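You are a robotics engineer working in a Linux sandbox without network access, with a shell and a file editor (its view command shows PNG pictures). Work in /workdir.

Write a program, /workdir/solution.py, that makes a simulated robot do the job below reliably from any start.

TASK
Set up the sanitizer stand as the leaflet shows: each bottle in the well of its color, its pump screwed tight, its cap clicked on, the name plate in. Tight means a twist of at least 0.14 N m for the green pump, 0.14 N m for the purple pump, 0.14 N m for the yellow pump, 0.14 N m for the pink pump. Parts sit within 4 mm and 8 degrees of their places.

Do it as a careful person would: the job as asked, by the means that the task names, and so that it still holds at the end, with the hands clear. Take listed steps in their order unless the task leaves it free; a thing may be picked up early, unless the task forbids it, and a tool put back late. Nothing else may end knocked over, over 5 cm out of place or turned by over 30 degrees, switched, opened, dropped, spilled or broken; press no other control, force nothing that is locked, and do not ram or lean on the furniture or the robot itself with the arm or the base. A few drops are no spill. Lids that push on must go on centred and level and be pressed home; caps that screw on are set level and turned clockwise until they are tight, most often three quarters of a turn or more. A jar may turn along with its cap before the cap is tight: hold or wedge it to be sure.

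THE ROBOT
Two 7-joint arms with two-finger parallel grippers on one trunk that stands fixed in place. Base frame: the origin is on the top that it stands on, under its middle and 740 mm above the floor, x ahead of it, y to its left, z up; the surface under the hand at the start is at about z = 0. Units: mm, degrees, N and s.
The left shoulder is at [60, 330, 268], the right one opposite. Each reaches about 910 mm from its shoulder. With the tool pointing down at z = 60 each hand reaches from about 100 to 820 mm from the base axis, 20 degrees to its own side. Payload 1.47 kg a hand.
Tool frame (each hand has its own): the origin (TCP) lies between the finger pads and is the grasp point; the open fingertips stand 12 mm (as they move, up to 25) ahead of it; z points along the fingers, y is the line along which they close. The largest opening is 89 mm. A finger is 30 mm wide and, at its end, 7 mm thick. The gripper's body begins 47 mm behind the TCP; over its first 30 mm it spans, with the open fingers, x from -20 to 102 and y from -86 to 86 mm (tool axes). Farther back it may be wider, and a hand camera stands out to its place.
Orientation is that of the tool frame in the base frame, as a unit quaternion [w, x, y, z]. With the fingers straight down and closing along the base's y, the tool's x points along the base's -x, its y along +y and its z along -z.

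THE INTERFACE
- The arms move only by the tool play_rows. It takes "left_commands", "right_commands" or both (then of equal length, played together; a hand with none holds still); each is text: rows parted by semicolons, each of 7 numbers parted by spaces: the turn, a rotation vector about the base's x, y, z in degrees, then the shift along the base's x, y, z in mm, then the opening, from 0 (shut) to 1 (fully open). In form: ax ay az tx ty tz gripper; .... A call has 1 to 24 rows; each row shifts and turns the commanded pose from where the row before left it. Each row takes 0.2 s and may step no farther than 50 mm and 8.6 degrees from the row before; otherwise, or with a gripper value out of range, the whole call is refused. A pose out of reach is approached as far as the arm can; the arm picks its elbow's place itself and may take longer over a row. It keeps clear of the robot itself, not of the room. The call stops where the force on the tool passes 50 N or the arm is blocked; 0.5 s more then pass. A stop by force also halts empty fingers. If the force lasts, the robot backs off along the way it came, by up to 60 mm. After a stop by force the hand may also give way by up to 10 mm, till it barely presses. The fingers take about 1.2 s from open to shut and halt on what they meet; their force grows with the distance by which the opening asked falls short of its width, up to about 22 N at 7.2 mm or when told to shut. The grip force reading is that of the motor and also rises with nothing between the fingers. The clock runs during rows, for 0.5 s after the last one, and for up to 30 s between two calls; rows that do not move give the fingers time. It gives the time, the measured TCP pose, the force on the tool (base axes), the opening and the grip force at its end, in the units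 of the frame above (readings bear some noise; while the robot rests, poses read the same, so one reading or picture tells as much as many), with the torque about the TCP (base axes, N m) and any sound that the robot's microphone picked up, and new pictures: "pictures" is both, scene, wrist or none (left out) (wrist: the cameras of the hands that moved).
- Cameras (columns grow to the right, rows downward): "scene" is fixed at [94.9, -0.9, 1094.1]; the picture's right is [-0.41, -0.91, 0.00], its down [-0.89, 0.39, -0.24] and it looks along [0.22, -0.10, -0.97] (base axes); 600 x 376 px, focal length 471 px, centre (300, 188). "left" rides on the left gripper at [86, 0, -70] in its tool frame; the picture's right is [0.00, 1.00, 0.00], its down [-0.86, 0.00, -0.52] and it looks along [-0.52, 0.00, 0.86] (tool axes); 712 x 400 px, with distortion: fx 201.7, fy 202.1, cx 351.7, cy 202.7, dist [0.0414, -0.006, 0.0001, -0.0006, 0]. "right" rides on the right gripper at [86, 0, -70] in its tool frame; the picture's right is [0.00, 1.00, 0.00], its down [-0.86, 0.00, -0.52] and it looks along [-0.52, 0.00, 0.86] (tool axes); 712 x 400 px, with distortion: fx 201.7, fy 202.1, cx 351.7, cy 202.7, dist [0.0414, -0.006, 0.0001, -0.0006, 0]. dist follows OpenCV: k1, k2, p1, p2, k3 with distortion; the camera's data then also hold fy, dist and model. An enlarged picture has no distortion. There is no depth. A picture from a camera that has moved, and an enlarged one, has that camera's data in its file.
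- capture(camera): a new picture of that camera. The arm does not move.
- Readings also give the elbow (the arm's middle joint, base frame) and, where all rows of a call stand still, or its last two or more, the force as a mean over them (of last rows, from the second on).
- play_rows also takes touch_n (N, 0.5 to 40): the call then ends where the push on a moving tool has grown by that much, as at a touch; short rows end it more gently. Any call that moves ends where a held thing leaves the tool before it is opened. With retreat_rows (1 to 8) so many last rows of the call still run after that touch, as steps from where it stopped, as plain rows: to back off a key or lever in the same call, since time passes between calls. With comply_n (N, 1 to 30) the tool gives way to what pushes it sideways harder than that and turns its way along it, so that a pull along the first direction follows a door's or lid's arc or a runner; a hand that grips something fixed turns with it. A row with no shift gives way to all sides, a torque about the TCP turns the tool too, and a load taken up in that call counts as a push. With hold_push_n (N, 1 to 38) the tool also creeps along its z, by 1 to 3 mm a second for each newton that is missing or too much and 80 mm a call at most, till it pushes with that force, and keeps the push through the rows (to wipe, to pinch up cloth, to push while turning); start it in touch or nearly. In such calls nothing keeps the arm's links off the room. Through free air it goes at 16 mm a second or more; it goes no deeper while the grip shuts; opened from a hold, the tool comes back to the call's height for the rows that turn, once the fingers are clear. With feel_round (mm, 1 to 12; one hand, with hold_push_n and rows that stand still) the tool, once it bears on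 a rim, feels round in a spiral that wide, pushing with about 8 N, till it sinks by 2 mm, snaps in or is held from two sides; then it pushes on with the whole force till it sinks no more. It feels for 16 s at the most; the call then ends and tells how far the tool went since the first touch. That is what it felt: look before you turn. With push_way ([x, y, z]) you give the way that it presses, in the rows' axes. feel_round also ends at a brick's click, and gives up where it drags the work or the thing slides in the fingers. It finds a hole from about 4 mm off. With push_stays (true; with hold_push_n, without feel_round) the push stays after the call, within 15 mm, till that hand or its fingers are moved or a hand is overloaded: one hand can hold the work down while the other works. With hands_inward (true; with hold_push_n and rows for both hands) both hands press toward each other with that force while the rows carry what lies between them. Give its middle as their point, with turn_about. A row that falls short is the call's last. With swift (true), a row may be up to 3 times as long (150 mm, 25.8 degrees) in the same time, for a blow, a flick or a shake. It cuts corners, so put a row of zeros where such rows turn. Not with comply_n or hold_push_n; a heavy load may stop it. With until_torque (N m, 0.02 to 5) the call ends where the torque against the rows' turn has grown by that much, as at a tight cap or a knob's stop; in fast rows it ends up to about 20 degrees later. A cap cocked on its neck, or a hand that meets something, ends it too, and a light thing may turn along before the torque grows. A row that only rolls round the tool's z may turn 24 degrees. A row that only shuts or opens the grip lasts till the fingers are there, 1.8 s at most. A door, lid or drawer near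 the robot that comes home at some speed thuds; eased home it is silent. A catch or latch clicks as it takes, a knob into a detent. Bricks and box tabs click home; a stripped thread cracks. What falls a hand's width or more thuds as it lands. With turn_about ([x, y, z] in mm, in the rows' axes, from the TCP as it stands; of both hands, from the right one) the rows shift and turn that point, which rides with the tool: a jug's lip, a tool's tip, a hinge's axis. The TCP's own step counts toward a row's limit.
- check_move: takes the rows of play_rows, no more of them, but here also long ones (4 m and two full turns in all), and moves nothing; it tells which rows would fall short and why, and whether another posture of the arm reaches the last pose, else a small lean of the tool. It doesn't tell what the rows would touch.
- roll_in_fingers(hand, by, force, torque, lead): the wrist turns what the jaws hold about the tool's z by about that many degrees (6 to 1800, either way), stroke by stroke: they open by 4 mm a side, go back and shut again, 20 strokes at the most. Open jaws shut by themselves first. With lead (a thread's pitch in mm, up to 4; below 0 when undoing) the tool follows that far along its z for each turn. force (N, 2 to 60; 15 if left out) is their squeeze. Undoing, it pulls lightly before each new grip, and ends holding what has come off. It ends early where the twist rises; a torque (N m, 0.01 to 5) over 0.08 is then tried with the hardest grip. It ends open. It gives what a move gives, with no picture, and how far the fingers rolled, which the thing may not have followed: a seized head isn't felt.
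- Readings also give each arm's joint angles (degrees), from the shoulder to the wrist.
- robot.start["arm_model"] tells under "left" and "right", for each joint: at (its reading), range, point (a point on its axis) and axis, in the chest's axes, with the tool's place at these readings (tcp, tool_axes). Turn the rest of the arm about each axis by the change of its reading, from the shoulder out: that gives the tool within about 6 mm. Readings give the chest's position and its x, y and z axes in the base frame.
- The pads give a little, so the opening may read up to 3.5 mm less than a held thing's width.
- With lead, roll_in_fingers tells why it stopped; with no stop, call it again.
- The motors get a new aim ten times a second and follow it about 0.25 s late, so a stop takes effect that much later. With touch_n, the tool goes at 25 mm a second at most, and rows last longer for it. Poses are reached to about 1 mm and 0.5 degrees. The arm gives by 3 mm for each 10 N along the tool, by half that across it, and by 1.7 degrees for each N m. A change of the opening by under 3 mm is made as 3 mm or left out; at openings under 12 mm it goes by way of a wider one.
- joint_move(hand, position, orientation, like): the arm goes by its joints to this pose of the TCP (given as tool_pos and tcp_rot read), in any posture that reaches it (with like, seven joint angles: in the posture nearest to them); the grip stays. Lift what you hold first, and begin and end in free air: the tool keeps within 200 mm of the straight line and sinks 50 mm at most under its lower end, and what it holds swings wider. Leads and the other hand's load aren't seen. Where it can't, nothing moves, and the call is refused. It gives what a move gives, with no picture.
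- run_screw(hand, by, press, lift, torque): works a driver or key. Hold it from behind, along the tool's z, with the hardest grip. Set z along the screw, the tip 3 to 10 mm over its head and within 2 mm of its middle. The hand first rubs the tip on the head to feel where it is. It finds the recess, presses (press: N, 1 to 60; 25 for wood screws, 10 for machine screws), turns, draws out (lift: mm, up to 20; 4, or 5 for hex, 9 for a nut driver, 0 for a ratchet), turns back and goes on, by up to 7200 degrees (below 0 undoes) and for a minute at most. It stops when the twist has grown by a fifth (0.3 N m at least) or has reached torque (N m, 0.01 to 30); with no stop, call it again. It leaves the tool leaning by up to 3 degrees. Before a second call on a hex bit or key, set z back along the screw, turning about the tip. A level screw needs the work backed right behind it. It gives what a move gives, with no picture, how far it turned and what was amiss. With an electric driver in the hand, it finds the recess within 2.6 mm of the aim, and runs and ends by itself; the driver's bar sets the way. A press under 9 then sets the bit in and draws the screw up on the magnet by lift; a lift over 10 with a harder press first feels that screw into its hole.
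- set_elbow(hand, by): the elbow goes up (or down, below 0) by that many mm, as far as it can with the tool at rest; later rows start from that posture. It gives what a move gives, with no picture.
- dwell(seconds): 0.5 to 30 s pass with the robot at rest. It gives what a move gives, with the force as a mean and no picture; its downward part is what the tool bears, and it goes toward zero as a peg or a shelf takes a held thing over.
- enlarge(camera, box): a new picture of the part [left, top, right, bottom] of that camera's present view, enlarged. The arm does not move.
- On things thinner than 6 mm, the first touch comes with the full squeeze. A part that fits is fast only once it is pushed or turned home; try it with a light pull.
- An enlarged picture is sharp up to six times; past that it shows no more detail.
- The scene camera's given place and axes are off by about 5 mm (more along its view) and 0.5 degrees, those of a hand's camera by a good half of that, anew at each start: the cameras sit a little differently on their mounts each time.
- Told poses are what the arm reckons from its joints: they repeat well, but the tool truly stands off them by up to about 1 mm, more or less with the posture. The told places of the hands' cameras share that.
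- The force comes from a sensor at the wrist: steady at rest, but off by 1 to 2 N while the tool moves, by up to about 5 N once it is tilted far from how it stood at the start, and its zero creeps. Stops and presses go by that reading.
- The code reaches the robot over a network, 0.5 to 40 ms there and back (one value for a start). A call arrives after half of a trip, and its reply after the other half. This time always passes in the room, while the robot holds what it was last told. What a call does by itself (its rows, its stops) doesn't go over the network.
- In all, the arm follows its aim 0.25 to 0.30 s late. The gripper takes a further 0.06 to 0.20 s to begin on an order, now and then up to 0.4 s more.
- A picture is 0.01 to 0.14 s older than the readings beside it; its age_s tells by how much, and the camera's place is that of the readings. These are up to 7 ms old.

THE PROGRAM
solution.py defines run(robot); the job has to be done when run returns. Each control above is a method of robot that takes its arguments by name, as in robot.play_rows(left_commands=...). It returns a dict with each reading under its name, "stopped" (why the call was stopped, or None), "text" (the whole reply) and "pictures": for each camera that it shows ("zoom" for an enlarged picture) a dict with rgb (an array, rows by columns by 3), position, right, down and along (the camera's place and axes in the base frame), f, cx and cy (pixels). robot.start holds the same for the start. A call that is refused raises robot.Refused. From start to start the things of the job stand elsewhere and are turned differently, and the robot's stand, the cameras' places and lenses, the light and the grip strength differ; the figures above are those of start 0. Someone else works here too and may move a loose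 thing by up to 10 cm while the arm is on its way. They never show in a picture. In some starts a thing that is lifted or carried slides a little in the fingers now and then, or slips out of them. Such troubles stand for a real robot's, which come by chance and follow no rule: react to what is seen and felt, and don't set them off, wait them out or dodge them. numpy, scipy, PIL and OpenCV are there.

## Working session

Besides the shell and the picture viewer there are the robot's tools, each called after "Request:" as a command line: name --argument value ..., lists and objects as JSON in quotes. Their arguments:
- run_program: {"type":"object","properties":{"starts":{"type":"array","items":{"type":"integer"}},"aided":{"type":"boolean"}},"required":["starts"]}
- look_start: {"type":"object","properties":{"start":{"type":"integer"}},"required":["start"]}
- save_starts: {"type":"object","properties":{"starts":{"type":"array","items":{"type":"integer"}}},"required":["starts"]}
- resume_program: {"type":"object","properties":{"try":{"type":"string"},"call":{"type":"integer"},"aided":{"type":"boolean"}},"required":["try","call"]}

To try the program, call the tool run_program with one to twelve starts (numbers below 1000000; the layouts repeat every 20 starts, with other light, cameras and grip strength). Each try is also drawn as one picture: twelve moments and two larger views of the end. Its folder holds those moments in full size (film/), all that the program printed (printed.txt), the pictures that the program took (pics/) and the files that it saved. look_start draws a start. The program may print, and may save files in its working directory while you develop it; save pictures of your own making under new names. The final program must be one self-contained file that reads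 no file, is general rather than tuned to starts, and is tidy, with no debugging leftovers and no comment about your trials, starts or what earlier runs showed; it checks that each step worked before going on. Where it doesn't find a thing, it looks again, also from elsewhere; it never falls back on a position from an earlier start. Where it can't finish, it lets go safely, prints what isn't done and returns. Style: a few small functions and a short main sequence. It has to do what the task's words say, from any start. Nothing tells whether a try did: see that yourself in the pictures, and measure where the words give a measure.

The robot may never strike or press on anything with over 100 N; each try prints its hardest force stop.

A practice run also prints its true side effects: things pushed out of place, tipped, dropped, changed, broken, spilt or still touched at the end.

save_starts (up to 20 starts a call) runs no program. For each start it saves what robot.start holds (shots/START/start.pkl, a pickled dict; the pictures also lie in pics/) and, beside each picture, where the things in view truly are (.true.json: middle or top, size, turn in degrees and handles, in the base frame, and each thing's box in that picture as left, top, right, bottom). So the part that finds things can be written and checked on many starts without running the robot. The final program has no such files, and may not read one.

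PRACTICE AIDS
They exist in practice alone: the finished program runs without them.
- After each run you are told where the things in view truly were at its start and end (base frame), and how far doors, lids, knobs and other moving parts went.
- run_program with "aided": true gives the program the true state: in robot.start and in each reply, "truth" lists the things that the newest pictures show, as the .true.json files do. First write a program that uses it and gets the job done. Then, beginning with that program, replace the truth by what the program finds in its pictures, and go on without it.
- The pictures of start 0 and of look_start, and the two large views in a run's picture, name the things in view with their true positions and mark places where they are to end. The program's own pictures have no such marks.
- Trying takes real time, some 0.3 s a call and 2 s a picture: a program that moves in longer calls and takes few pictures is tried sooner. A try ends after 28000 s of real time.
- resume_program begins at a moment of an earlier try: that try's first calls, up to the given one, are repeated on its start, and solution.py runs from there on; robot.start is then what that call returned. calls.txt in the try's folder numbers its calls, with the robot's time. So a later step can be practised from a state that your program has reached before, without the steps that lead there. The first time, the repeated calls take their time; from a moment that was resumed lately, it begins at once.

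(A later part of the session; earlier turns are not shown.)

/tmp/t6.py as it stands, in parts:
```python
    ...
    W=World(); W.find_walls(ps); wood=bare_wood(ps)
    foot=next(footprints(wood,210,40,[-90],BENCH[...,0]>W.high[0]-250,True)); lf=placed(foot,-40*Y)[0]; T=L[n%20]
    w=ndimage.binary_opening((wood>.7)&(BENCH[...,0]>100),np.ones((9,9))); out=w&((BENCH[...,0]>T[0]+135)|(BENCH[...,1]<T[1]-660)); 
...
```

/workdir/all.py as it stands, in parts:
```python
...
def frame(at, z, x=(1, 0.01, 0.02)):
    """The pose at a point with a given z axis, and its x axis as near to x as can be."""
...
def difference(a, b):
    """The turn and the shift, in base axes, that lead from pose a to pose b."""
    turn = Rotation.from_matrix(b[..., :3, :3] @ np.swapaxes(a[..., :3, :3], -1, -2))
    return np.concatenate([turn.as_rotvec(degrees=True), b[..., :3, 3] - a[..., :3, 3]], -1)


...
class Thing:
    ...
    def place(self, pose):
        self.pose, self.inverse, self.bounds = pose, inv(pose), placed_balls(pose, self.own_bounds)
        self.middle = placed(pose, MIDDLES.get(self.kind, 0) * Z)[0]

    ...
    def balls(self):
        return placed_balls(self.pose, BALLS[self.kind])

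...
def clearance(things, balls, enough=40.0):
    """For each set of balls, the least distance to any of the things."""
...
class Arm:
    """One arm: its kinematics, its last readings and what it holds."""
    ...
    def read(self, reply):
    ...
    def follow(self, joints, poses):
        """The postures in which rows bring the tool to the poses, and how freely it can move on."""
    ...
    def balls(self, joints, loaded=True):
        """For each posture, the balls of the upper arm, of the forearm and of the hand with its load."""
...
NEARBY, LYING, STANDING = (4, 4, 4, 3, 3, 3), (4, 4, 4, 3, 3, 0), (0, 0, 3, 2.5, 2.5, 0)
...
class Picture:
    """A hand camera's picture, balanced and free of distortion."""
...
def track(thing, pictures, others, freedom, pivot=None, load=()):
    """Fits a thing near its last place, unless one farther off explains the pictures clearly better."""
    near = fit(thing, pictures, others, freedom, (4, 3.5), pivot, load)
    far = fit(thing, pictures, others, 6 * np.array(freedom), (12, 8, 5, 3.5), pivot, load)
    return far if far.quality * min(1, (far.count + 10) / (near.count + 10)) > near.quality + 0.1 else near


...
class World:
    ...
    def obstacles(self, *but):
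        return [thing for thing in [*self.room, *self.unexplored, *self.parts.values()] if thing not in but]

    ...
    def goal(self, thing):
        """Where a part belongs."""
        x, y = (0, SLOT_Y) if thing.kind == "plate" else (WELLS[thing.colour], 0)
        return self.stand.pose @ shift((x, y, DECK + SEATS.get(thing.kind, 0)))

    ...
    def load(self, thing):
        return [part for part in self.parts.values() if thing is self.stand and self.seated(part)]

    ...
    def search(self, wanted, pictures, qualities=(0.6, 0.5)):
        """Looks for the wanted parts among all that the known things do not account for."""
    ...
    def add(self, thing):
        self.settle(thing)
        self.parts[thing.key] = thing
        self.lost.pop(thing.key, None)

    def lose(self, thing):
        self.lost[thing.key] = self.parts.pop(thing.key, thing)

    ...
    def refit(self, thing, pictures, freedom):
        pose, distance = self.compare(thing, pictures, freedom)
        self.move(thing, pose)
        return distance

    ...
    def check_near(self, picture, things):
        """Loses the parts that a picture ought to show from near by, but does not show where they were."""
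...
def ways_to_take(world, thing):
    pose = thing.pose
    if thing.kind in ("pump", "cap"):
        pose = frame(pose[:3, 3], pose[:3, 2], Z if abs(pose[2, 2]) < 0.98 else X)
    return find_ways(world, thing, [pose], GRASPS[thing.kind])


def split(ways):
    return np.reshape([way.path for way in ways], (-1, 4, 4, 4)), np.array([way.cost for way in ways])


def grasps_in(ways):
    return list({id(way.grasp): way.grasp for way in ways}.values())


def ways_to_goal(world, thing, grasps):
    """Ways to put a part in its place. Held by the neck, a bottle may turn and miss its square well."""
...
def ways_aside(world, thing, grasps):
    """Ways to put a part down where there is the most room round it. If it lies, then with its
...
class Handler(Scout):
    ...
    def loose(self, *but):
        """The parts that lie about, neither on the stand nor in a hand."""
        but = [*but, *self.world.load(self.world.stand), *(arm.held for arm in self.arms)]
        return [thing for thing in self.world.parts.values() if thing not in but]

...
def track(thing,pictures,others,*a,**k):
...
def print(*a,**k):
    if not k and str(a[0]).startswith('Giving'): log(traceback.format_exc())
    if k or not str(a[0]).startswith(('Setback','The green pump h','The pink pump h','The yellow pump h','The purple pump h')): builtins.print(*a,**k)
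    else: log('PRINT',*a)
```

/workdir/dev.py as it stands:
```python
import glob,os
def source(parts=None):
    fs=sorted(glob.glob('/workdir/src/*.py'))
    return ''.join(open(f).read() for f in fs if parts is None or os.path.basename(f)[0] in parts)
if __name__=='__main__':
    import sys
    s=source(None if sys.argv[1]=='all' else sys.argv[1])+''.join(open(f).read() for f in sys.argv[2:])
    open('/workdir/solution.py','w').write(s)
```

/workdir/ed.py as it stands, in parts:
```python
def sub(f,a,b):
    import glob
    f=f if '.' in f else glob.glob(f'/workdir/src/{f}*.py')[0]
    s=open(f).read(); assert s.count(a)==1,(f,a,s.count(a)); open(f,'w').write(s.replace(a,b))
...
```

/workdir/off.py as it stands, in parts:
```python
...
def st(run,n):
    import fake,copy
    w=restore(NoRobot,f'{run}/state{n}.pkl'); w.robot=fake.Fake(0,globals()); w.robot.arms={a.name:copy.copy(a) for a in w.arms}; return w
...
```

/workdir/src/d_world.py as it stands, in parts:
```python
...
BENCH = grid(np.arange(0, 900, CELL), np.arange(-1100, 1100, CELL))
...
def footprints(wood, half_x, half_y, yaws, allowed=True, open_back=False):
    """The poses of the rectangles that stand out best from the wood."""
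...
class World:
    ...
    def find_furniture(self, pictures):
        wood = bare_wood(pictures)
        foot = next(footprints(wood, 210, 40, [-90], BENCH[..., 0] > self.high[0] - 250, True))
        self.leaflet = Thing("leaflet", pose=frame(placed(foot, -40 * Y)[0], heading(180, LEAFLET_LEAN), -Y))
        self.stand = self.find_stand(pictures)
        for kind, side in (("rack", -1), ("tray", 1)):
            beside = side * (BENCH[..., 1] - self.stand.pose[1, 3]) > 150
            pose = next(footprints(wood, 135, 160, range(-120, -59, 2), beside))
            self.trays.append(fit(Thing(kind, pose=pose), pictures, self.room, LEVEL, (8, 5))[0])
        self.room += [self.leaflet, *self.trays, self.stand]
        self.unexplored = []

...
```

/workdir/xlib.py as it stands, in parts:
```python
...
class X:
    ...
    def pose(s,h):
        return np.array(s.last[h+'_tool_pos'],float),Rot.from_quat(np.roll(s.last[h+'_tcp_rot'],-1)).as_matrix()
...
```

```bash
cd /workdir && cat src/h_work.py src/i_job.py; cat dbg.py; cat off.py
```

```text
# ---------------------------------------------------------------- taking and putting


class Handler(Scout):
    """Takes parts up and puts them down."""

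    def __init__(self, robot):
        super().__init__(robot)
        self.failures, self.doubtful = Counter(), set()

    def loose(self, *but):
        """The parts that lie about, neither on the stand nor in a hand."""
        but = [*but, *self.world.load(self.world.stand), *(arm.held for arm in self.arms)]
        return [thing for thing in self.world.parts.values() if thing not in but]

    def choose(self, thing, takes, puts):
        """The arm and the plan by which to take a part so that it can be put down afterwards."""
        for arm in self.arms_for(thing.middle) if puts else ():
            self.make_way(arm)
            self.grip(arm, takes[0].grasp.width + PLAY)
            later = {}
            for daring in (0, 0.5, 1):
                for plan in self.drafts(arm, *split(puts[:400]), daring):
                    grasp = id(puts[plan.choice].grasp)
                    cost = plan.cost + 3 * self.failures[thing.key, grasp]
                    later[grasp] = min(cost, later.get(grasp, np.inf))
            ways = sorted((way._replace(cost=way.cost + later[id(way.grasp)]) for way in takes
                           if id(way.grasp) in later), key=lambda way: way.cost)
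            plan = self.plan(arm, *split(ways[:30])) or len(ways) > 30 and self.plan(arm, *split(ways[:500]))
            if plan:
                return arm, ways[plan.choice], plan
        return None

    def pick(self, thing, find):
        """Takes a part up so that it can be put down in one of the ways that find gives.
        Returns the arm that holds it, or None if there is no such grasp."""
        takes = ways_to_take(self.world, thing)
        choice = self.choose(thing, takes, find(self.world, thing, grasps_in(takes)))
        if choice:
            self.take(thing, *choice)
        return choice and choice[0]

    def take(self, thing, arm, way, plan):
        world, before, width = self.world, thing.inverse, way.grasp.width
        if way.grasp.cost >= MAKESHIFT:
            self.doubtful.add(thing.key)
        self.travel(arm, [way.path], plan=plan)
        self.grip(arm, width + PLAY)
        count = len(world.parts)
        world.check_near(self.picture(arm), self.loose(thing))
        if world.refit(thing, [self.zoom(arm, thing.outskirts(20))], world.settle(thing)) > 6:
            world.lose(thing)
        if len(world.parts) < count:
            raise Setback("something has been moved")
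        path = thing.pose @ before @ way.path
        blocked = any(self.glide(arm, pose, touch_n=6) for pose in path[1:])
        if not blocked or norm(difference(arm.pose, path[3])) < 3:
            self.grip(arm, 0)
        if grips(arm.gap, width):
            arm.held, arm.hold, arm.width = thing, inv(way.grasp.tool), width
            if (giver := self.other(arm)).held:
                self.release(giver, np.array([giver.pose @ shift(-60 * Z), giver.pose]))
        else:
            self.grip(arm, width + PLAY)
            world.lose(thing)
        self.withdraw(arm, path)
        if not arm.held:
            self.failures[thing.key, id(way.grasp)] += 1
            raise Setback(f"the fingers did not get the {thing}")

    def withdraw(self, arm, path):
        """Goes back along a path, from as far as the tool has come on it."""
        away = norm(path[:, :3, 3] - arm.pose[:3, 3], axis=1)
        detours = away[:-1] + away[1:] - norm(np.diff(path[:, :3, 3], axis=0), axis=1)
        for pose in path[detours.argmin()::-1]:
            if self.glide(arm, pose, 15) and not arm.held:
                self.glide(arm, pose, 15)

    def measure_hold(self, arm, doubt):
        """Looks how a part sits in the fingers, and tells how far it has slid. If it seems to have,
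        or in doubt, the other hand's camera looks from the side as well."""
        thing, pivot, other = arm.held, arm.pose @ shift(15 * Z), self.other(arm)
        pictures, others = [self.zoom(arm, thing.outskirts(12))], self.world.obstacles(thing)
        found = track(thing, pictures, others, SLIDING, pivot)
        if doubt or found.quality < 0.4 or found.thing.distance(thing) > 2.5:
            with suppress(Setback):
                self.view(other, thing.middle, pictures, thing)
                pictures.append(self.zoom(other, thing.outskirts(30)))
            self.make_way(arm)
            starts = [pivot @ spin(turn * Y) @ inv(pivot) @ shift(-drop * Z) @ thing.pose
                      for turn in range(-30, 31, 10) for drop in (0, 8)]
            found = best_fit(fit(thing.at(pose), pictures, others, SLIPPING, (10, 6, 4, 3.5), pivot)
                             for pose in starts)
        slid, arm.hold = found.thing.distance(thing), inv(arm.pose) @ found.thing.pose
        thing.place(found.thing.pose)
        return slid

    def bring(self, arm, find, doubt=False):
        """Carries the held part to above where it is to go. Returns the path that leads down."""
        self.make_way(arm)
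        for turn in range(4):
            if arm.held:
                hold = arm.hold
                ways = find(self.world, arm.held, [Grasp(inv(hold), arm.width, 0, -1.5)])[:200]
                path = ways[self.travel(arm, *split(ways))].path
                if arm.held and self.measure_hold(arm, doubt and not turn) < 6 and arm.held:
                    return path @ hold @ inv(arm.hold)
        raise Setback("the part does not stay in the fingers")

    def lower(self, arm, path, force=4):
        """Follows a path down until the part bears on something. Tells how far above its end that is."""
        ahead = (pose for pose in path[:3] if pose[2, 3] < arm.pose[2, 3] + 6)
        if not any(self.glide(arm, pose, touch_n=force) for pose in ahead):
            self.glide(arm, shift(-8 * Z) @ path[3], 2.5, touch_n=force)
        return arm.pose[2, 3] - path[3, 2, 3]

    def release(self, arm, path):
        arm.held = None
        self.grip(arm, arm.width + PLAY)
        self.withdraw(arm, path)

    def put_aside(self, arm):
        path = self.bring(arm, ways_aside)
        self.lower(arm, path, 3)
        self.release(arm, path)

    def let_go(self):
        """Puts what is held down at a free place or, failing that, right below the hand."""
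        for arm in self.arms:
            with suppress(Setback):
                if arm.held:
                    self.put_aside(arm)
            if arm.held:
                path = np.linspace(arm.pose, shift(-arm.pose[2, 3] * Z) @ arm.pose, 4)
                self.lower(arm, path, 3)
                self.release(arm, path)


# ---------------------------------------------------------------- the job

TWIST, PUSH = pinch(0 * Z, 32, 4, 0), pinch(CAP_TOP * Z, 0, -6, 0)
STROKE, TIGHT, AMPLY_TIGHT, TRIES = 180.0, 0.18, 0.23, 12
# How far above its seat a part may come to bear once it is in, and when it has met a rim.
BEARING = {"bottle": (6, 30), "pump": (4, 30), "cap": (4, 22), "plate": (7, 20)}
HOPS = ([1.3 * heading(azimuth) for azimuth in (0, 180, 60, 240, 120, 300)]
        + [2.6 * heading(azimuth) for azimuth in range(15, 1080, 108)])


class Worker(Handler):
    """Fits the parts to the stand."""

    def __init__(self, robot):
        super().__init__(robot)
        self.done, self.tries = set(), Counter()

    def review(self):
        """Finds the stand anew, and checks that all that was put on it is still there."""
        world, stand = self.world, self.world.stand
        *_, pictures = [], *self.views_of(stand.middle + 30 * Z, 2)
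        if world.refit(stand, pictures[1::2], STANDING) == np.inf:
            world.move(stand, world.find_stand(pictures).pose)
        for thing in world.load(stand):
            self.check(thing, pictures[1::2])

    def check(self, thing, pictures):
        """Whether a part is in its place, as far as the pictures tell."""
        pose, distance = self.world.compare(thing, pictures, LYING if thing.kind == "plate" else STANDING)
        if distance == np.inf or not self.world.seated(thing.at(pose)):
            self.world.lose(thing)
            self.done.discard(thing.key)
        return thing.key in self.world.parts

    def aim(self, arm, thing, path):
        """Corrects a path to a part's place by a look at the stand. Also tells how far that has moved."""
        world, before = self.world, self.world.stand.inverse
        place = thing.at(shift(-30 * Z) @ world.goal(thing))
        pictures = [self.picture(arm), self.zoom(arm, place.outskirts(45))]
        distance = world.refit(world.stand, pictures, STANDING)
        return world.stand.pose @ before @ path, distance

    def feel_in(self, arm, aimed):
        """Lowers the held part. Where it meets a rim, it is tried a little to each side.
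        Returns the last path, and how far above its end the part bears."""
        path, height = aimed, self.lower(arm, aimed)
        for hop in HOPS:
            if arm.held and BEARING[arm.held.kind][0] < height < BEARING[arm.held.kind][1]:
                path = shift(hop) @ aimed
                self.glide(arm, shift(unit(path[2, :3, 3] - path[3, :3, 3]) * (height + 6)) @ path[3], 3)
                height = self.lower(arm, path)
        return path, height

    def insert(self, arm):
        """Puts the held part in its place. A cap that bears on the pump's very top is upside down."""
        thing = arm.held
        for _ in range(3):
            path, surprise = self.aim(arm, thing, self.bring(arm, ways_to_goal, thing.key in self.doubtful))
            if not surprise > 6:
                path, height = self.feel_in(arm, path)
                if not arm.held or -7 < height <= BEARING[thing.kind][0]:
                    return self.leave(arm, thing, path)
                self.withdraw(arm, path)
                self.doubtful.add(thing.key)
                if thing.kind == "cap" and height > BEARING["cap"][1]:
                    arm.hold = arm.hold @ UPSIDE_DOWN["cap"]
            self.review()
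        raise Setback(f"the {thing} does not go in")

    def leave(self, arm, thing, path):
        """Lets go of a part in its place, and sees that it stays there."""
        snapped = arm.held and thing.kind == "cap" and self.press(arm, 20)
        self.release(arm, path)
        thing.place(shift(THREAD * (thing.kind == "pump") * Z) @ self.world.goal(thing))
        self.world.add(thing)
        if not self.check(thing, [self.zoom(arm, thing.outskirts(20))]):
            raise Setback(f"the {thing} is not in its place")
        if snapped:
            self.done.add(thing.key)

    def press(self, arm, force):
        """Presses down, and tells whether something snapped."""
        return "snap" in self.play(arm, [(0, 0, 0, 0, 0, -1)] * 20, touch_n=force)["text"]

    def reach_down(self, thing, grasp, rolls=()):
        """Brings a hand from above to a pose at a seated part. Returns the arm and its path."""
        paths, costs = split(find_ways(self.world, thing, [self.world.goal(thing)], [grasp]))
        rolled = np.concatenate([paths] + [paths[:, 3:] @ spin(roll * Z) for roll in rolls], 1)
        for arm in self.arms_for(thing.middle):
            self.make_way(arm)
            if plan := self.plan(arm, rolled, costs):
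                path = paths[self.travel(arm, rolled, costs, plan)]
                self.grip(arm, grasp.width + PLAY)
                path, _ = self.aim(arm, thing, path)
                if not any(self.glide(arm, pose, touch_n=6) for pose in path[::3]):
                    return arm, path
                self.withdraw(arm, path)
                break
        self.review()
        raise Setback(f"no hand gets to the {thing}")

    def screw(self, pump):
        """Runs a pump down with a light grip, half a turn at a time, and tightens it with a firm one."""
        arm, path = self.reach_down(pump, TWIST, np.arange(30, STROKE + 31, 30))
        twist = 0.0
        for _ in range(9):
            self.roll(arm, 20 - (difference(arm.pose, path[3])[2] + 20) % 360)
            self.glide(arm, path[3])
            self.grip(arm, TWIST.width - 4)
            if self.roll(arm, STROKE, hold_push_n=3, until_torque=0.07):
                twist = self.tighten(arm)
            self.grip(arm, TWIST.width + PLAY)
            if twist > TIGHT:
                break
        self.glide(arm, shift((path[0] - path[3])[:3, 3]) @ arm.pose)
        pump.place(self.world.goal(pump))
        if not self.check(pump, [self.zoom(arm, pump.outskirts(20))]) or twist <= TIGHT:
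            raise Setback(f"the {pump} does not get tight")
        print(f"The {pump} holds a twist of {twist:.2f} N m.")

    def tighten(self, arm):
        """Turns on by degrees with the full grip. Tells the greatest steady twist."""
        self.grip(arm, TWIST.width + PLAY)
        rest, twist = arm.torque[2], 0.0
        self.grip(arm, 0)
        for _ in range(16):
            if twist < AMPLY_TIGHT:
                self.roll(arm, 2)
                twist = max(twist, arm.torque[2] - rest)
        return twist

    def roll(self, arm, turn, **options):
        count = int(abs(turn) / 23) + 1
        rows = [np.append(arm.pose[:3, 2] * turn / count, 0 * X)] * count
        return abs(turn) > 0.9 and self.play(arm, rows, **options)["stopped"]

    def click(self, cap):
        """Presses a cap home with the fingertips."""
        arm, path = self.reach_down(cap, PUSH)
        home = self.press(arm, 26) or arm.pose[2, 3] < path[3, 2, 3] - 3.5
        self.withdraw(arm, path)
        if not home:
            raise Setback(f"the {cap} does not click on")

    def make_room(self, thing):
        """Moves a part to where it can be taken better, or else a part that is in its way."""
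        free = ways_to_goal(self.world, thing, GRASPS[thing.kind])
        spot = placed_balls(thing.pose if free else self.world.goal(thing), BALLS[thing.kind])
        gaps = {other: clearance([other], spot, 100) for other in self.loose()}
        for other in sorted(gaps, key=gaps.get):
            if gaps[other] < 90 and (arm := self.pick(other, ways_aside)):
                return self.put_aside(arm)
        self.world.lose(thing)
        raise Setback(f"there is no room for the fingers at the {thing}")

    def fetch(self, thing):
        """Takes a part up for its place. A plate that lies flat has to pass from one hand to the other."""
        arm = self.pick(thing, ways_to_goal)
        flat = thing.kind == "plate" and thing.pose[2, 2] < 0.9
        if not arm and flat and (giver := self.pick(thing, ways_to_offer)):
            self.bring(giver, ways_to_offer)
            if not (arm := self.pick(thing, ways_to_goal)):
                raise Setback("the other hand does not get to the plate")
        return arm

    def advance(self, thing):
        """Makes a part fast in its place. If it cannot be taken, it waits once, and then room is made."""
        if not self.world.seated(thing):
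            if not (arm := self.fetch(thing)):
                if self.tries[thing.key] > 1:
                    self.make_room(thing)
                return
            self.insert(arm)
        if thing.kind in SEATS and thing.key not in self.done:
            (self.screw if thing.kind == "pump" else self.click)(thing)
        self.done.add(thing.key)

    def due(self, kind):
        """The parts of a kind that are still to be tried, and whose places are ready."""
        keys = [key for key in PARTS if key[0] == kind and key not in self.done and self.tries[key] < TRIES]
        return [key for key in keys if kind not in SEATS or (HOSTS[kind][0], key[1]) in self.done]

    def fit_all(self, kind):
        """Fits all parts of a kind. One that gives trouble waits until the others have had their turn."""
        while keys := self.due(kind):
            key = min(keys, key=self.tries.__getitem__)
            self.tries[key] += 1
            try:
                self.find_lost()
                if key in self.world.parts:
                    self.advance(self.world.parts[key])
            except Setback as setback:
                print(f"Setback: {setback}.")
                self.let_go()

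    def finish(self):
        """Puts down what is still held, takes both hands away and tells what is not done."""
        self.let_go()
        for arm in self.arms:
            with suppress(Setback):
                self.park(arm)
        undone = [f"{colour} {kind}" for kind, colour in PARTS if (kind, colour) not in self.done]
        print("Not done: " + ", ".join(undone) if undone else "The stand is set up.")


def run(robot):
    worker = Worker(robot)
    try:
        worker.survey()
        for _ in range(3):
            for kind in ("bottle", "pump", "cap", "plate"):
                worker.fit_all(kind)
            worker.review()
            if len(worker.done) == len(PARTS):
                break
    except Exception as trouble:
        print(f"Giving up: {trouble!r}.")
    worker.finish()
# ---- development wrapper: logs calls, fits and pictures; saves and restores state
import pickle,time,sys,os,traceback; sys.path.insert(0,"/workdir")
np.set_printoptions(precision=1,suppress=True,linewidth=200)
import glob; exec(open('/workdir/viz.py').read().split('def load')[0])
LOG=open('log.txt','w'); ALL=open('all.txt','w'); T0=time.time(); D=dict(n=0,t=0,pics=[])
def log(*a): print('%d'%D['n'],*a,file=LOG,flush=True)
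def extra(r): return ' | '.join(l for l in r['text'].split('\n') if not l.startswith(('chest','left_','right_','t:')) and 'picture' not in l and 'joints allow' not in l and 'so far' not in l)
_call=Mover.call
def call(self,control,**k):
    arm=[a for a in self.arms if k.get('hand')==a.name or a.name+'_commands' in k]
    r=_call(self,control,**k); D['n']+=1; D['t']=r['t']
    if r.get('truth'): D.setdefault('truth',{}).update({t['name']:t for t in r['truth']})
    opts={a:b for a,b in k.items() if 'commands' not in a and a!='hand'}
    if arm: print(D['n'],arm[0].name[0],control[:4],*opts.values(),arm[0].pose[:3,3],'gap %.1f'%arm[0].gap,'F',arm[0].force,'T',r[arm[0].name+'_ft_torque'],extra(r)[:400],file=ALL,flush=True)
    if arm and (r['stopped'] or (set(opts)-{'touch_n'} and control!='set_elbow') or 'heard' in extra(r) or D.get('v')):
        a=arm[0]; log('  .',a.name[0],control[:4],*opts.values(),a.pose[:3,3],'gap %.1f'%a.gap,'F',a.force,'T %.2f %.2f %.3f'%tuple(r[a.name+'_ft_torque']),extra(r).replace('the force on the tool changed by as much as was asked','touch').split('; the commanded')[0][:150],r.get('heard',''))
    return r
Mover.call=call
_pic=Picture.__init__
def pinit(self,data,arm,arms):
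    _pic(self,data,arm,arms); D['n']+=1; self.n=D['n']; d=dict(data); d['rgb']=cv2.imencode('.png',data['rgb'])[1]
    pickle.dump((d,arm.name,{a.name:(a.joints,a.gap,a.pose,a.mount) for a in arms},[(t.kind,t.colour,t.pose) for t in D['w'].world.obstacles()]),open('p%d.pkl'%D['n'],'wb'))
Picture.__init__=pinit
_fit=track
def track(thing,pictures,others,*a,**k):
    r=_fit(thing,pictures,others,*a,**k); who=[f.name for f in traceback.extract_stack(limit=5)[::-1] if f.name not in('track','refit','compare')][0]
    if (who!='check' or len(pictures)==1 or r[1]<.45) and who not in('identify','strays','<listcomp>','<genexpr>','find_furniture','mount_by_fingers') and len(pictures)<=3:
        P=a[1] if len(a)>1 else np.eye(4)
        log('  fit',who,thing,'q %.2f n %d'%r[1:],difference(inv(P)@thing.pose,inv(P)@r.thing.pose),'at',r.thing.pose[:3,3],true_off(r.thing))
        for p in pictures:
            try: im=draw(p,[r.thing]+[x.at(r.thing.pose@thing.inverse@x.pose) for x in k.get('load',())],list(others)+list(k.get('load',()))[:0]); cv2.putText(im,'%d %s'%(p.n,who),(3,14),0,.5,(0,0,255)); cv2.imwrite('f%04d%s.jpg'%(p.n,thing.kind),im)
            except Exception: pass
    return r
def traced(cls,name):
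    if not hasattr(cls,name): return
    f=getattr(cls,name)
    def g(self,*a,**k):
        t0=time.time(); s=[getattr(x,'name',None) or str(x) for x in a if isinstance(x,(Thing,Arm,str)) or type(x) is tuple]
        if name=='advance': save(self)
        for x in a:
            if isinstance(x,Way): s+=['cost %.1f tilt %.0f slant %.0f'%(x.cost,angle(x.grasp.tool[:3,2],-Z),angle(x.path[0,:3,2],-Z)),x.path[0,:3,3],x.path[3,:3,3]]
        log(name,*s,'[%.0fs sim %.0f]'%(t0-T0,D['t']))
        try: return f(self,*a,**k)
        except Setback as e:
            if not hasattr(e,'told'): e.told=log('  SETBACK',name,e); save(self)
            raise
    setattr(cls,name,g)
TOP=globals().get('Worker',Handler)
for n in 'survey sharpen find take insert put_aside make_room let_go screw click review nudge advance finish'.split(): traced(TOP,n)
_init=TOP.__init__
def init(self,robot):
    D['w']=self
    if 'arm_model' in robot.start and robot.start['t']<.1: pickle.dump(robot.start,open('start.pkl','wb')); D['start']=os.getcwd()+'/start.pkl'
    _init(self,robot)
TOP.__init__=init
def save(w):
    W=w.world; pickle.dump(dict(n=D['n'],start=D['start'],things=[(t.kind,t.colour,t.pose) for t in W.obstacles()],low=W.low,high=W.high,lost=[(t.kind,t.colour,t.pose) for t in W.lost.values()],now=[(a.joints,a.gap,a.pose) for a in w.arms],parked=' '.join(a.name for a in w.arms if a.parked),
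       arms=[(a.mount,w.opening[a],a.held and (a.held.kind,a.held.colour),a.hold,a.width) for a in w.arms],rest={k:v for k,v in w.__dict__.items() if k in('done','tries','doubtful')}),open('state%d.pkl'%D['n'],'wb'))
def restore(robot,f):
    s=pickle.load(open('/workdir/runs/'+f,'rb')); now=robot.start; D['n']=s['n']; D['start']=s['start']
    class R: start=pickle.load(open(s['start'],'rb'))
    w=TOP(R); w.robot=robot; W=w.world; W.room=[]; W.low,W.high=s['low'],s['high']; w.__dict__.update({k:v for k,v in s['rest'].items() if k!='seated'}); W.lost={t[:2]:Thing(*t) for t in s.get('lost',[])}
    for k,c,p in s['things']:
        t=Thing(k.replace('robot','mast'),c,p)
        if (k,c) in PARTS: W.parts[k,c]=t
        else: W.room.append(t)
        if k in('rack','tray'): W.trays.append(t)
        if k in('stand','leaflet'): setattr(W,k,t)
    for a,(m,o,h,hold,wd) in zip(w.arms,s['arms']):
        a.mount,w.opening[a],a.held,a.hold,a.width=m,o,h and W.parts[h],hold,wd
        if now: a.read(now)
        else: a.joints,a.gap,a.pose=s['now'][a.side<0]
        a.parked=a.name in (s['parked'] or '')
    return w
NAMES={'green':'aloe','purple':'lavender','yellow':'lemon','pink':'rose'}
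def true_off(t):
    name={'bottle':'%s bottle'%NAMES.get(t.colour),'pump':'%s pump'%t.colour,'cap':'%s dust cap'%t.colour,'plate':'name plate','stand':'sanitizer stand'}.get(t.kind)
    x=D.get('now',{}).get(name)
    return '' if not x or 'centre' not in x else 'err %s'%(placed(t.pose,{'bottle':53*Z,'pump':-23.5*Z,'cap':18*Z,'plate':20*Z,'stand':np.array([0,-11,21.])}[t.kind])[0]-x['centre'])+(' tilt %s'%x['tilt'] if x.get('tilt') else '')
class Spy:
    def __init__(s,r): s.r=r
    def __getattr__(s,n):
        f=getattr(s.r,n)
        if n not in('capture','enlarge'): return f
        def g(**k):
            r=f(**k); D['now']={t['name']:t for t in r.get('truth') or []}
            if D['now']: print(D['n']+1,{k:(v.get('centre'),v.get('yaw'),v.get('tilt')) for k,v in D['now'].items()},file=open('truth.txt','a'))
            return r
        return g
_run=run
def run(robot):
    try: _run(Spy(robot))
    except Exception: log(traceback.format_exc()); raise
    finally: log('END',[time.time()-T0,D['t']])
import builtins
def print(*a,**k):
    if not k and str(a[0]).startswith('Giving'): log(traceback.format_exc())
    if k or not str(a[0]).startswith(('Setback','The green pump h','The pink pump h','The yellow pump h','The purple pump h')): builtins.print(*a,**k)
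    else: log('PRINT',*a)
# offline header with the dev wrapper: w=st('014_start9',100); p=pk('014_start9',93)
import sys,os; sys.path.insert(0,"/workdir"); os.makedirs('/tmp/off',exist_ok=True); os.chdir('/tmp/off')
import dev; _s=dev.source()+open('/workdir/dbg.py').read(); open('/workdir/all.py','w').write(_s); exec(compile(_s,'/workdir/all.py','exec'))
LOG=sys.stdout; track=_fit; Picture.__init__=_pic
class NoRobot: start=None
def st(run,n):
    import fake,copy
    w=restore(NoRobot,f'{run}/state{n}.pkl'); w.robot=fake.Fake(0,globals()); w.robot.arms={a.name:copy.copy(a) for a in w.arms}; return w
def pk(run,n,w=None):
    d,name,state,things=pickle.load(open(f'/workdir/runs/{run}/p{n}.pkl','rb')); d['rgb']=cv2.imdecode(d['rgb'],1)
    if w is None:
        f=f'/workdir/runs/{run}/start.pkl'
        if not os.path.exists(f): f=pickle.load(open(glob.glob(f'/workdir/runs/{run}/state*.pkl')[0],'rb'))['start']
        s=pickle.load(open(f,'rb')); arms=[Arm(x,s) for x in('left','right')]
    else: arms=w.arms
    for a in arms: a.joints,a.gap,a.pose,a.mount=state[a.name]
    p=Picture(d,arms[name=='right'],arms); p.things=[Thing(t[0].replace('robot','mast'),*t[1:]) for t in things]; p.by={(t.kind,t.colour):t for t in p.things}; p.n=n; return p
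_sheet=sheet
def sheet(ims,n): _sheet(ims,n,'/workdir/v/m.png')
exec('def wire'+open('/workdir/viz.py').read().split('def wire')[1])
```

```bash
cd /workdir && python3 - <<'E'
from ed import sub
sub('/workdir/src/d_world.py',"""        foot = next(footprints(wood, 210, 40, [-90], BENCH[..., 0] > self.high[0] - 250, True))
""","""        strip = np.abs(self.high[0] - BENCH[..., 0] - 170) < 80
        foot = next(footprints(wood, 210, 40, [-90], strip, True))
""")
E
sed -i 's/BENCH\[...,0\]>W.high\[0\]-250/np.abs(W.high[0]-BENCH[...,0]-170)<80/' /tmp/t6.py; OMP_NUM_THREADS=1 timeout 550 python3 /tmp/t6.py; cat ed.py; cat dryd.py; nproc
```

```text
100 far side left leafx leafy out in beyond
[105.  590.  607.   89.  -10.    0.   98.7   0. ]
[111.  623.  621.   95.   -1.    0.  100.    7.2]
[123. 633. 646. 101.  31.  90. 100.  22.]
[[ 120.   113.   602.   646.    95.   -10.    90.   100.     6.5]
 [ 129.   115.   627.   625.    93.    27.     0.   100.    18.4]
 [ 149.   115.   627.   621.    93.    19.     0.   100.    21.4]
 [5000.   113.   590.   646.    95.    -2.     0.   100.    11.5]
 [5005.   113.   629.   611.    95.     1.    81.   100.     3.3]
 [5009.   111.   627.   621.    93.    23.     0.   100.    19.4]
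 [   9.   119.   627.   625.    97.    31.     0.    98.7    8.5]]
def sub(f,a,b):
    import glob
    f=f if '.' in f else glob.glob(f'/workdir/src/{f}*.py')[0]
    s=open(f).read(); assert s.count(a)==1,(f,a,s.count(a)); open(f,'w').write(s.replace(a,b))
def cut(f,a,b,new):
    import glob
    f=f if '.' in f else glob.glob(f'/workdir/src/{f}*.py')[0]
    s=open(f).read(); i=s.index(a); j=s.index(b,i) if b else len(s); open(f,'w').write(s[:i]+new+s[j:])
# whole job on the kinematic stand-in: python3 dry.py [-v] [-p seed] layouts...
import sys,os,collections
exec(open('/workdir/off.py').read()); import fake,copy
exec('def world'+open('/workdir/viz.py').read().split('def world')[1])
args=sys.argv[1:]; V='-v' in args; seed=int(args[args.index('-p')+1]) if '-p' in args else 0
if '-p' in args: i=args.index('-p'); del args[i:i+2]
if not V: LOG=open('/dev/null','w')
for f in glob.glob('/workdir/runs/*_start*/'):
    s=int(f.split('start')[1][:-1])%20; ss=sorted(glob.glob(f+'state*.pkl'),key=lambda x:int(x.split('state')[-1][:-4]))
    if ss and os.path.exists(f+'start.pkl') and not os.path.exists(f'/tmp/world{s}.pkl'):
        d=pickle.load(open(ss[0],'rb')); pickle.dump((d['things'],d['low'],d['high']),open(f'/tmp/world{s}.pkl','wb'))
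Scout.picture=Scout.zoom=lambda *a:None; World.compare=lambda s,t,*a:(t.pose,0); World.check_near=lambda *a:None
Handler.measure_hold=lambda *a:0; Worker.review=lambda s:None; Worker.press=lambda *a:True; Worker.tighten=lambda *a:.24
grips=lambda *a:True; Worker.find=lambda s,k:s.world.add(s.world.lost[k])
_l=Handler.lower; Handler.lower=lambda s,a,p,*k:[s.glide(a,q) for q in p] and 0
_r=Worker.roll; Worker.roll=lambda s,a,t,**k:_r(s,a,t,**k) or True
N=collections.Counter(); _t=Worker.take
def take(s,t,arm,way,plan): OUT.append('%s%s%s%d%s'%(t.kind[0].upper(),t.colour[:2],arm.name[0].upper(),way.cost,'' if way.grasp.cost<4 else '*')); return _t(s,t,arm,way,plan)
Worker.take=take; _p=Worker.put_aside
def pa(s,a): OUT.append('>'); return _p(s,a)
Worker.put_aside=pa; save=lambda w:None
import builtins
def print(*a,**k):
    if k: return builtins.print(*a,**k)
    if 'twist' not in a[0] and 'set up' not in a[0]: OUT.append('['+a[0].replace('Setback: ','')[:60 if 'Not' in a[0] else 22]+']')

if os.environ.get('H'): exec(open(os.environ['H']).read())
# synthetic drops: python3 dryd.py kind from to
kind=args[0]; order=["bottle","pump","cap","plate"]
for n in range(int(args[1]),int(args[2])):
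    rg=np.random.default_rng(n); s=n%20; OUT=[]; t0=time.time(); R=fake.Fake(s,globals()); w=Worker(R); W=w.world=world(s)
    keys=[k for k in PARTS if k[0]==kind]; key=keys[rg.integers(len(keys))]
    for k in PARTS[:PARTS.index(key)]: W.parts[k].place(W.goal(W.parts[k])); w.done.add(k)
    for k in PARTS:
        if k!=key: w.tries[k]=99
    t=W.parts[key]; a,b=t.middle.copy(),W.goal(t)[:3,3]
    while 1:
        p=a+(b-a)*rg.uniform(0,1)+rg.normal(0,60,3); p[2]=0
        if kind=='pump': p=placed(W.trays[0].pose,rg.uniform(-1,1,3)*(200,170,0))[0]
        rest=RESTS[kind][rg.integers(kind!='pump',len(RESTS[kind]))]
        if kind=='pump': rest=frame(16*Z,X,Z)
        if kind=='plate' and rg.integers(2): rest=rest@spin(180*Z)
        t.place(shift(p+W.floor(p)*Z)@spin(rg.uniform(0,360)*Z)@rest)
        if clearance(W.obstacles(t),placed_balls(t.pose,BALLS[kind]))>-1 and p[0]>60: break
    p0=t.pose.copy(); w.tries[key]=TRIES-6; w.fit_all(kind)
    builtins.print(n,'OK' if key in w.done else 'FAIL',*((placed(p0,MIDDLES[kind]*Z)[0].round(),p0[:3,2]) if kind!='pump' else (W.trays[0].inverse@p0)[:2,[3,2]].T),*[o[:12] for o in OUT][:9],'| cpu %.0f'%(time.time()-t0),flush=True)
2
```

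```bash
cd /workdir && ls runs/035_start2014 | head -20; ls runs/035_start2014/pics | wc -l; ls runs/035_start2014/pics | head -5; head -c 900 runs/035_start2014/calls.txt; echo; cat runs/035_start2014/printed.txt; cat /tmp/t2.py; cat P
```

```text
calls.txt
film
film.png
pics
printed.txt
solution.py
494
000_left.json
000_left.png
000_right.json
000_right.png
000_scene.json
1 0.1 s enlarge
2 0.1 s capture
3 0.2 s enlarge
4 0.3 s enlarge
5 0.4 s capture
6 0.5 s enlarge
7 4.8 s play_rows
8 10.3 s play_rows
9 11.0 s play_rows
10 11.1 s enlarge
11 11.1 s enlarge
12 11.2 s capture
13 12.9 s play_rows
14 12.9 s enlarge
15 13.0 s enlarge
16 13.1 s capture
17 17.8 s play_rows
18 17.8 s enlarge
19 17.9 s enlarge
20 17.9 s capture
21 22.1 s play_rows
22 25.1 s play_rows
23 25.2 s enlarge
24 25.2 s enlarge
25 25.3 s capture
26 27.2 s play_rows
27 27.2 s enlarge
28 27.3 s enlarge
29 27.3 s capture
30 29.4 s play_rows
31 29.4 s enlarge
32 29.5 s enlarge
33 29.5 s capture
34 60.5 s play_rows
35 60.5 s enlarge
36 64.2 s play_rows
37 64.2 s enlarge
38 69.1 s play_rows
39 73.3 s play_rows
40 73.4 s enlarge
41 79.1 s play_rows
42 80.5 s play_rows
43 80.5 s enlarge
44 88.1 s play_rows
45 89.7 s play_rows
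46 89.7 s capture
47 89.7 s enlarge
48 95.0 s play_rows
49 95.0 s captur
The green pump holds a twist of 0.23 N m.
The purple pump holds a twist of 0.25 N m.
The yellow pump holds a twist of 0.23 N m.
The pink pump holds a twist of 0.24 N m.
Setback: stopped in row 12 (right hand): the held thing left the tool; the commanded pose is now the measured one.
Setback: something has been moved.
Setback: there is no room for the fingers at the purple cap.
Setback: there is no room for the fingers at the purple cap.
Setback: there is no room for the fingers at the purple cap.
Setback: there is no room for the fingers at the purple cap.
Setback: there is no room for the fingers at the purple cap.
Setback: there is no room for the fingers at the purple cap.
Setback: there is no room for the fingers at the purple cap.
Setback: there is no room for the fingers at the purple cap.
Setback: there is no room for the fingers at the purple cap.
Setback: there is no room for the fingers at the purple cap.
Setback: there is no room for the fingers at the purple cap.
Setback: there is no room for the fingers at the teal plate.
Setback: there is no room for the fingers at the teal plate.
Setback: there is no room for the fingers at the teal plate.
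Setback: there is no room for the fingers at the teal plate.
Setback: stopped in row 14 (left hand): the held thing left the tool; the commanded pose is now the measured one.
Setback: the fingers did not get the teal plate.
Setback: the other hand does not get to the plate.
Not done: purple cap
exec(open('/workdir/off.py').read())
for run in sys.argv[1:]:
    d='/workdir/runs/'+run
    n=[int(l.split()[0]) for l in open(d+'/log.txt') if l.split()[1]=='sharpen'][0]
    ps=[pk(run,i) for i in range(1,n+1) if os.path.exists(f'{d}/p{i}.pkl')]
    ps=[p for i,p in enumerate(ps) if i not in (0,3)]
    W=World(); W.find_walls(ps[:4]); W.find_furniture(ps)
    R=[]; _id=W.identify
    def ident(*a):
        r=_id(*a); R.append(r); return r
    W.identify=ident
    W.search(PARTS,ps)
    print(run,len(W.parts),'min count',min(r.count for r in R if r.quality>.5),'max clear %.1f'%max(clearance(W.obstacles(t),t.balls()) for t in W.parts.values()),flush=True)
#!/usr/bin/env python3
import sys,glob,cv2,numpy as np
d=sorted(glob.glob('/workdir/runs/*'+sys.argv[1]))[-1]
ims=[]
for n in sys.argv[2:]:
    im=cv2.resize(cv2.imread(glob.glob(f'{d}/pics/{int(n):03d}_*.png')[0]),(534,300)); cv2.putText(im,n,(3,14),0,.5,(0,0,255)); ims.append(im)
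if len(ims)%2: ims.append(ims[0]*0)
cv2.imwrite('/workdir/v/m.png',np.vstack([np.hstack(ims[i:i+2]) for i in range(0,len(ims),2)]))
```

```bash
cd /workdir && awk '{printf "%s:%s:%s ", $1,int($2),substr($4,1,1)}' runs/035_start2014/calls.txt | tail -c 4200; echo; cat runs/035_start2014/pics/$(ls runs/035_start2014/pics | grep json | tail -1); echo; ls runs/036_start2014 | grep state | sort -V | tr '\n' ' '; grep -n "advance" runs/036_start2014/log.txt | tail -8
```

```text
:758:p 429:761:p 430:762:p 431:764:p 432:765:p 433:767:p 434:770:p 435:771:p 436:773:p 437:774:p 438:776:p 439:779:p 440:780:p 441:781:p 442:782:p 443:783:p 444:784:p 445:785:p 446:785:p 447:786:p 448:787:p 449:788:p 450:790:p 451:790:e 452:792:p 453:797:p 454:798:p 455:798:c 456:798:e 457:801:p 458:802:p 459:804:p 460:805:p 461:806:p 462:809:p 463:809:e 464:809:c 465:809:e 466:810:p 467:813:p 468:816:p 469:819:p 470:821:p 471:822:p 472:823:p 473:823:e 474:829:p 475:830:p 476:836:p 477:837:p 478:837:c 479:837:e 480:840:p 481:841:p 482:842:p 483:843:p 484:845:p 485:848:p 486:855:p 487:855:c 488:855:e 489:859:p 490:859:c 491:859:e 492:867:p 493:868:p 494:870:p 495:879:p 496:880:p 497:880:c 498:880:e 499:882:p 500:884:p 501:885:p 502:886:p 503:887:p 504:889:p 505:891:p 506:891:e 507:891:c 508:891:e 509:893:p 510:895:p 511:896:p 512:899:p 513:902:p 514:904:p 515:905:p 516:906:p 517:906:e 518:908:p 519:913:p 520:914:p 521:914:c 522:915:e 523:918:p 524:918:c 525:919:e 526:922:p 527:922:c 528:922:e 529:927:p 530:927:c 531:927:e 532:932:p 533:932:c 534:932:e 535:937:p 536:937:c 537:937:e 538:945:p 539:946:p 540:946:c 541:946:e 542:954:p 543:954:c 544:954:e 545:959:p 546:959:c 547:959:e 548:962:p 549:970:p 550:971:p 551:972:p 552:972:c 553:972:e 554:975:p 555:976:p 556:977:p 557:978:p 558:980:p 559:983:p 560:983:e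 561:983:c 562:983:e 563:986:p 564:989:p 565:993:p 566:994:p 567:995:p 568:996:p 569:996:e 570:1001:p 571:1001:c 572:1001:e 573:1007:p 574:1010:p 575:1010:c 576:1010:e 577:1019:p 578:1021:p 579:1021:c 580:1021:e 581:1028:p 582:1029:p 583:1029:c 584:1029:e 585:1038:p 586:1040:p 587:1040:c 588:1040:e 589:1047:p 590:1049:p 591:1049:c 592:1049:e 593:1058:p 594:1059:p 595:1059:c 596:1059:e 597:1063:p 598:1063:c 599:1063:e 600:1068:p 601:1068:c 602:1068:e 603:1075:p 604:1076:p 605:1076:c 606:1076:e 607:1085:p 608:1087:p 609:1087:c 610:1087:e 611:1093:p 612:1096:p 613:1096:c 614:1096:e 615:1104:p 616:1106:p 617:1106:c 618:1106:e 619:1109:p 620:1109:c 621:1110:e 622:1116:p 623:1116:c 624:1116:e 625:1122:p 626:1123:p 627:1124:c 628:1124:e 629:1132:p 630:1135:p 631:1135:c 632:1135:e 633:1141:p 634:1143:p 635:1143:c 636:1143:e 637:1152:p 638:1155:p 639:1155:c 640:1155:e 641:1161:p 642:1163:p 643:1163:c 644:1163:e 645:1191:p 646:1198:p 647:1199:p 648:1199:c 649:1199:e 650:1202:p 651:1203:p 652:1205:p 653:1206:p 654:1207:p 655:1210:s 656:1214:p 657:1214:e 658:1217:p 659:1219:p 660:1221:p 661:1222:p 662:1223:p 663:1228:p 664:1228:c 665:1228:e 666:1232:p 667:1232:c 668:1232:e 669:1239:p 670:1239:c 671:1239:e 672:1246:p 673:1247:p 674:1247:c 675:1247:e 676:1249:p 677:1249:c 678:1249:e 679:1251:p 680:1251:c 681:1251:e 682:1255:p 683:1255:c 684:1255:e 685:1260:p 686:1260:c 687:1260:e 688:1264:p 689:1264:c 690:1264:e 691:1267:p 692:1274:p 693:1275:s 694:1276:p 695:1277:p 696:1277:c 697:1277:e 698:1280:p 699:1282:p 700:1283:p 701:1284:p 702:1285:p 703:1290:p 704:1297:s 705:1301:p 706:1303:s 707:1305:p 708:1305:c 709:1305:e 710:1308:p 711:1308:c 712:1309:e 713:1311:p 714:1316:p 715:1317:s 716:1318:p 717:1318:c 718:1318:e 719:1321:p 720:1322:p 721:1324:p 722:1325:p 723:1326:p 724:1327:p 725:1330:p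 726:1330:c 727:1330:e 728:1334:p 729:1334:c 730:1334:e 731:1337:p 732:1341:p 733:1341:p 734:1342:c 735:1342:e 736:1344:p 737:1345:p 738:1346:p 739:1348:p 740:1349:p 741:1351:p 742:1356:p 743:1356:e 744:1361:p 745:1361:e 746:1367:p 747:1369:p 748:1377:p 749:1378:p 750:1378:e 751:1380:p 752:1383:p 753:1384:p 754:1385:p 755:1387:p 756:1388:p 757:1391:p 758:1392:p 759:1392:c 760:1392:e 761:1395:p 762:1396:p 763:1398:p 764:1399:p 765:1400:p 766:1406:p 767:1407:p 768:1407:e 769:1413:p 770:1414:p 771:1414:e 772:1420:p 773:1421:p 774:1429:p 775:1431:p 776:1431:c 777:1431:e 778:1433:p 779:1434:p 780:1436:p 781:1437:p 782:1438:p 783:1440:p 784:1441:p 785:1442:p 786:1443:p 787:1446:p 788:1449:p 789:1450:e 790:1450:c 791:1450:e 792:1451:p 793:1454:p 794:1455:p 795:1456:p 796:1457:p 797:1459:p 798:1461:p 799:1462:p 800:1463:p 801:1463:e 802:1469:p 803:1473:p 804:1473:c 805:1473:e 806:1476:p 807:1476:c 808:1476:e 809:1479:p 810:1479:c 811:1479:e 812:1485:p 813:1485:p 814:1486:c 815:1486:e 816:1487:c 817:1487:e 818:1493:p 819:1494:p 820:1494:c 821:1494:e 822:1500:p 
{"position": [163.0, 53.6, 271.6], "right": [0.001, 1.0, 0.0043], "down": [0.626, -0.0039, 0.7799], "along": [0.7799, 0.002, -0.626], "f": 472.1, "cx": 358.1, "cy": 280.4, "age_s": 0.042}
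state43.pkl state65.pkl state86.pkl state109.pkl state132.pkl state205.pkl state281.pkl state354.pkl state428.pkl state450.pkl state473.pkl state496.pkl state518.pkl 53:205 advance purple pump [403s sim 337]
72:281 advance yellow pump [594s sim 475]
90:354 advance pink pump [759s sim 606]
108:428 advance green cap [900s sim 735]
117:450 advance purple cap [938s sim 770]
126:473 advance yellow cap [983s sim 810]
135:496 advance pink cap [1026s sim 850]
144:518 advance teal plate [1064s sim 888]
```

```bash
cd /workdir && cat > /tmp/t7.py <<'E'
exec(open('/workdir/off.py').read()); import json
w=st('036_start2014',450); W=w.world; RUN='/workdir/runs/035_start2014/pics/'
def cam(d): return frame(d['position'],d['along'],d['right'])
s0=pickle.load(open('/workdir/runs/036_start2014/start.pkl','rb')); told={a.name:inv(Arm(a.name,s0).pose)@cam(s0['pictures'][a.name]) for a in w.arms}
def pic(n,name=None):
    f=glob.glob(RUN+'%03d_*.png'%n)[0]; d=json.load(open(f[:-3]+'json')); d['rgb']=cv2.imread(f)[...,::-1].copy()
    name=name or f.split('_')[-1][:-4]; a=w.arms[name=='right']; a.pose=cam(d)@inv(told[name])
    for _ in range(15): a.joints=a.follow(a.joints[None],a.pose[None])[0][0]
    return Picture(d,a,[a])
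def pair(n):
    p=pic(n); return [p,pic(n+1,p.arm.name)]
T0_=[t.pose.copy() for t in W.trays]
def step(ns):
    ps=sum((pair(n) for n in ns),[])
    ds=[W.refit(t,ps,STANDING) for t in W.trays]
    for last in list(W.lost.values()):
        found=track(last,ps[1::2],W.obstacles(),NEARBY)
        if found.quality>(0.65 if len(ps)<6 else .45) and found.count>35: W.add(found.thing); print('tracked',last)
    before=list(W.lost); W.search(list(W.lost),ps,[.65 if len(ps)<6 else .55])
    print(ns,np.round(ds,1),[difference(a,t.pose)[2:5] for a,t in zip(T0_,W.trays)],[(k,W.parts[k].middle,W.parts[k].pose[:3,2]) for k in before if k in W.parts],flush=True)
K=('cap','purple'); W.lose(W.parts[K]); step([487,490])
y=W.parts['cap','yellow']; y.place(W.goal(y))
p=pair(521); W.check_near(p[0],w.loose(W.parts['cap','pink'])); print(W.lost, W.refit(W.parts['cap','pink'],p[1:],STANDING))
if not W.lost: W.lose(W.parts['cap','pink'])
for ns in ([524,527],[524,527,530],[533,536],[533,536,540],[543,546]): step(ns)
y=W.parts['cap','pink']; y.place(W.goal(y))
t=W.parts[K]; takes=ways_to_take(W,t); print(len(takes),len(ways_to_goal(W,t,grasps_in(takes))),len(ways_aside(W,t,grasps_in(takes))))
for o in W.obstacles(t): print(o,o.middle,clearance([o],t.balls(),200))
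E
OMP_NUM_THREADS=1 timeout 550 python3 /tmp/t7.py
```

```text
Traceback (most recent call last):
  File "/tmp/t7.py", line 21, in <module>
    K=('cap','purple'); W.lose(W.parts[K]); step([487,490])
                                            ~~~~^^^^^^^^^^^
  File "/tmp/t7.py", line 14, in step
    ps=sum((pair(n) for n in ns),[])
  File "/tmp/t7.py", line 14, in <genexpr>
    ps=sum((pair(n) for n in ns),[])
            ~~~~^^^
  File "/tmp/t7.py", line 11, in pair
    p=pic(n); return [p,pic(n+1,p.arm.name)]
  File "/tmp/t7.py", line 6, in pic
    f=glob.glob(RUN+'%03d_*.png'%n)[0]; d=json.load(open(f[:-3]+'json')); d['rgb']=cv2.imread(f)[...,::-1].copy()
      ~~~~~~~~~~~~~~~~~~~~~~~~~~~~~^^^
IndexError: list index out of range
```

```bash
cd /workdir && python3 - <<'E'
s=open('/tmp/t7.py').read()
s=s.replace("def pic(n,name=None):\n","IDX={int(l.split()[0]):i+1 for i,l in enumerate(l for l in open(RUN+'../calls.txt') if 'capture' in l or 'enlarge' in l)}\ndef pic(n,name=None):\n    n=IDX[n]\n")
open('/tmp/t7.py','w').write(s)
E
ls runs/035_start2014/pics | tail -4; OMP_NUM_THREADS=1 timeout 550 python3 /tmp/t7.py
```

```text
876_left.json
876_left.png
877_zoom.json
877_zoom.pngTraceback (most recent call last):
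  File "/tmp/t7.py", line 23, in <module>
    K=('cap','purple'); W.lose(W.parts[K]); step([487,490])
                                            ~~~~^^^^^^^^^^^
  File "/tmp/t7.py", line 16, in step
    ps=sum((pair(n) for n in ns),[])
  File "/tmp/t7.py", line 16, in <genexpr>
    ps=sum((pair(n) for n in ns),[])
            ~~~~^^^
  File "/tmp/t7.py", line 13, in pair
    p=pic(n); return [p,pic(n+1,p.arm.name)]
  File "/tmp/t7.py", line 8, in pic
    f=glob.glob(RUN+'%03d_*.png'%n)[0]; d=json.load(open(f[:-3]+'json')); d['rgb']=cv2.imread(f)[...,::-1].copy()
      ~~~~~~~~~~~~~~~~~~~~~~~~~~~~~^^^
IndexError: list index out of range
```

```bash
cd /workdir && ls runs/035_start2014/pics | grep png | tr '\n' ' ' | sed 's/.png//g; s/_zoom/z/g; s/_left/l/g; s/_right/r/g' | cut -c1-1000; tail -1 runs/035_start2014/calls.txt
```

```text
000l 000r 000_scene 001z 002l 003z 004z 005r 006z 011z 012z 013r 015z 016z 017r 020z 021z 022r 026z 027z 028l 030z 031z 032l 034z 035z 036l 039z 041z 045z 049z 053r 054z 057r 058z 062r 063z 066r 067z 071r 072z 075r 076z 082l 083z 092z 093l 094z 102z 107l 108z 116z 117l 118z 126z 131l 132z 143z 144l 145z 153z 157l 158z 169z 170l 171z 178z 187l 188z 196z 199z 201l 202z 210z 213l 214z 261z 266r 267z 276z 278z 280r 281z 289z 293l 294z 339z 349r 350z 362z 363r 364z 373z 376r 377z 422z 430l 431z 438z 439l 440z 449z 452l 453z 496z 500l 501z 508z 509l 510z 518z 524r 525z 533r 534z 536r 537z 543l 544z 553z 554l 555z 564z 568l 569z 571l 572z 574l 575z 577l 578z 581l 582z 584l 585z 588l 589z 591l 592z 594l 595z 600l 601z 609z 610l 611z 618z 620l 621z 624l 625z 628l 629z 632l 633z 637l 638z 641l 642z 645l 646z 648l 649z 651l 652z 655l 656z 659l 660z 664l 665z 668l 669z 671l 672z 674l 675z 678l 679z 682l 683z 686l 687z 691l 692z 695l 696z 700l 701z 710z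 717l 718z 720l 721z 723l 724z 727l 728z 730l 
822 1500.1 s play_rows
```

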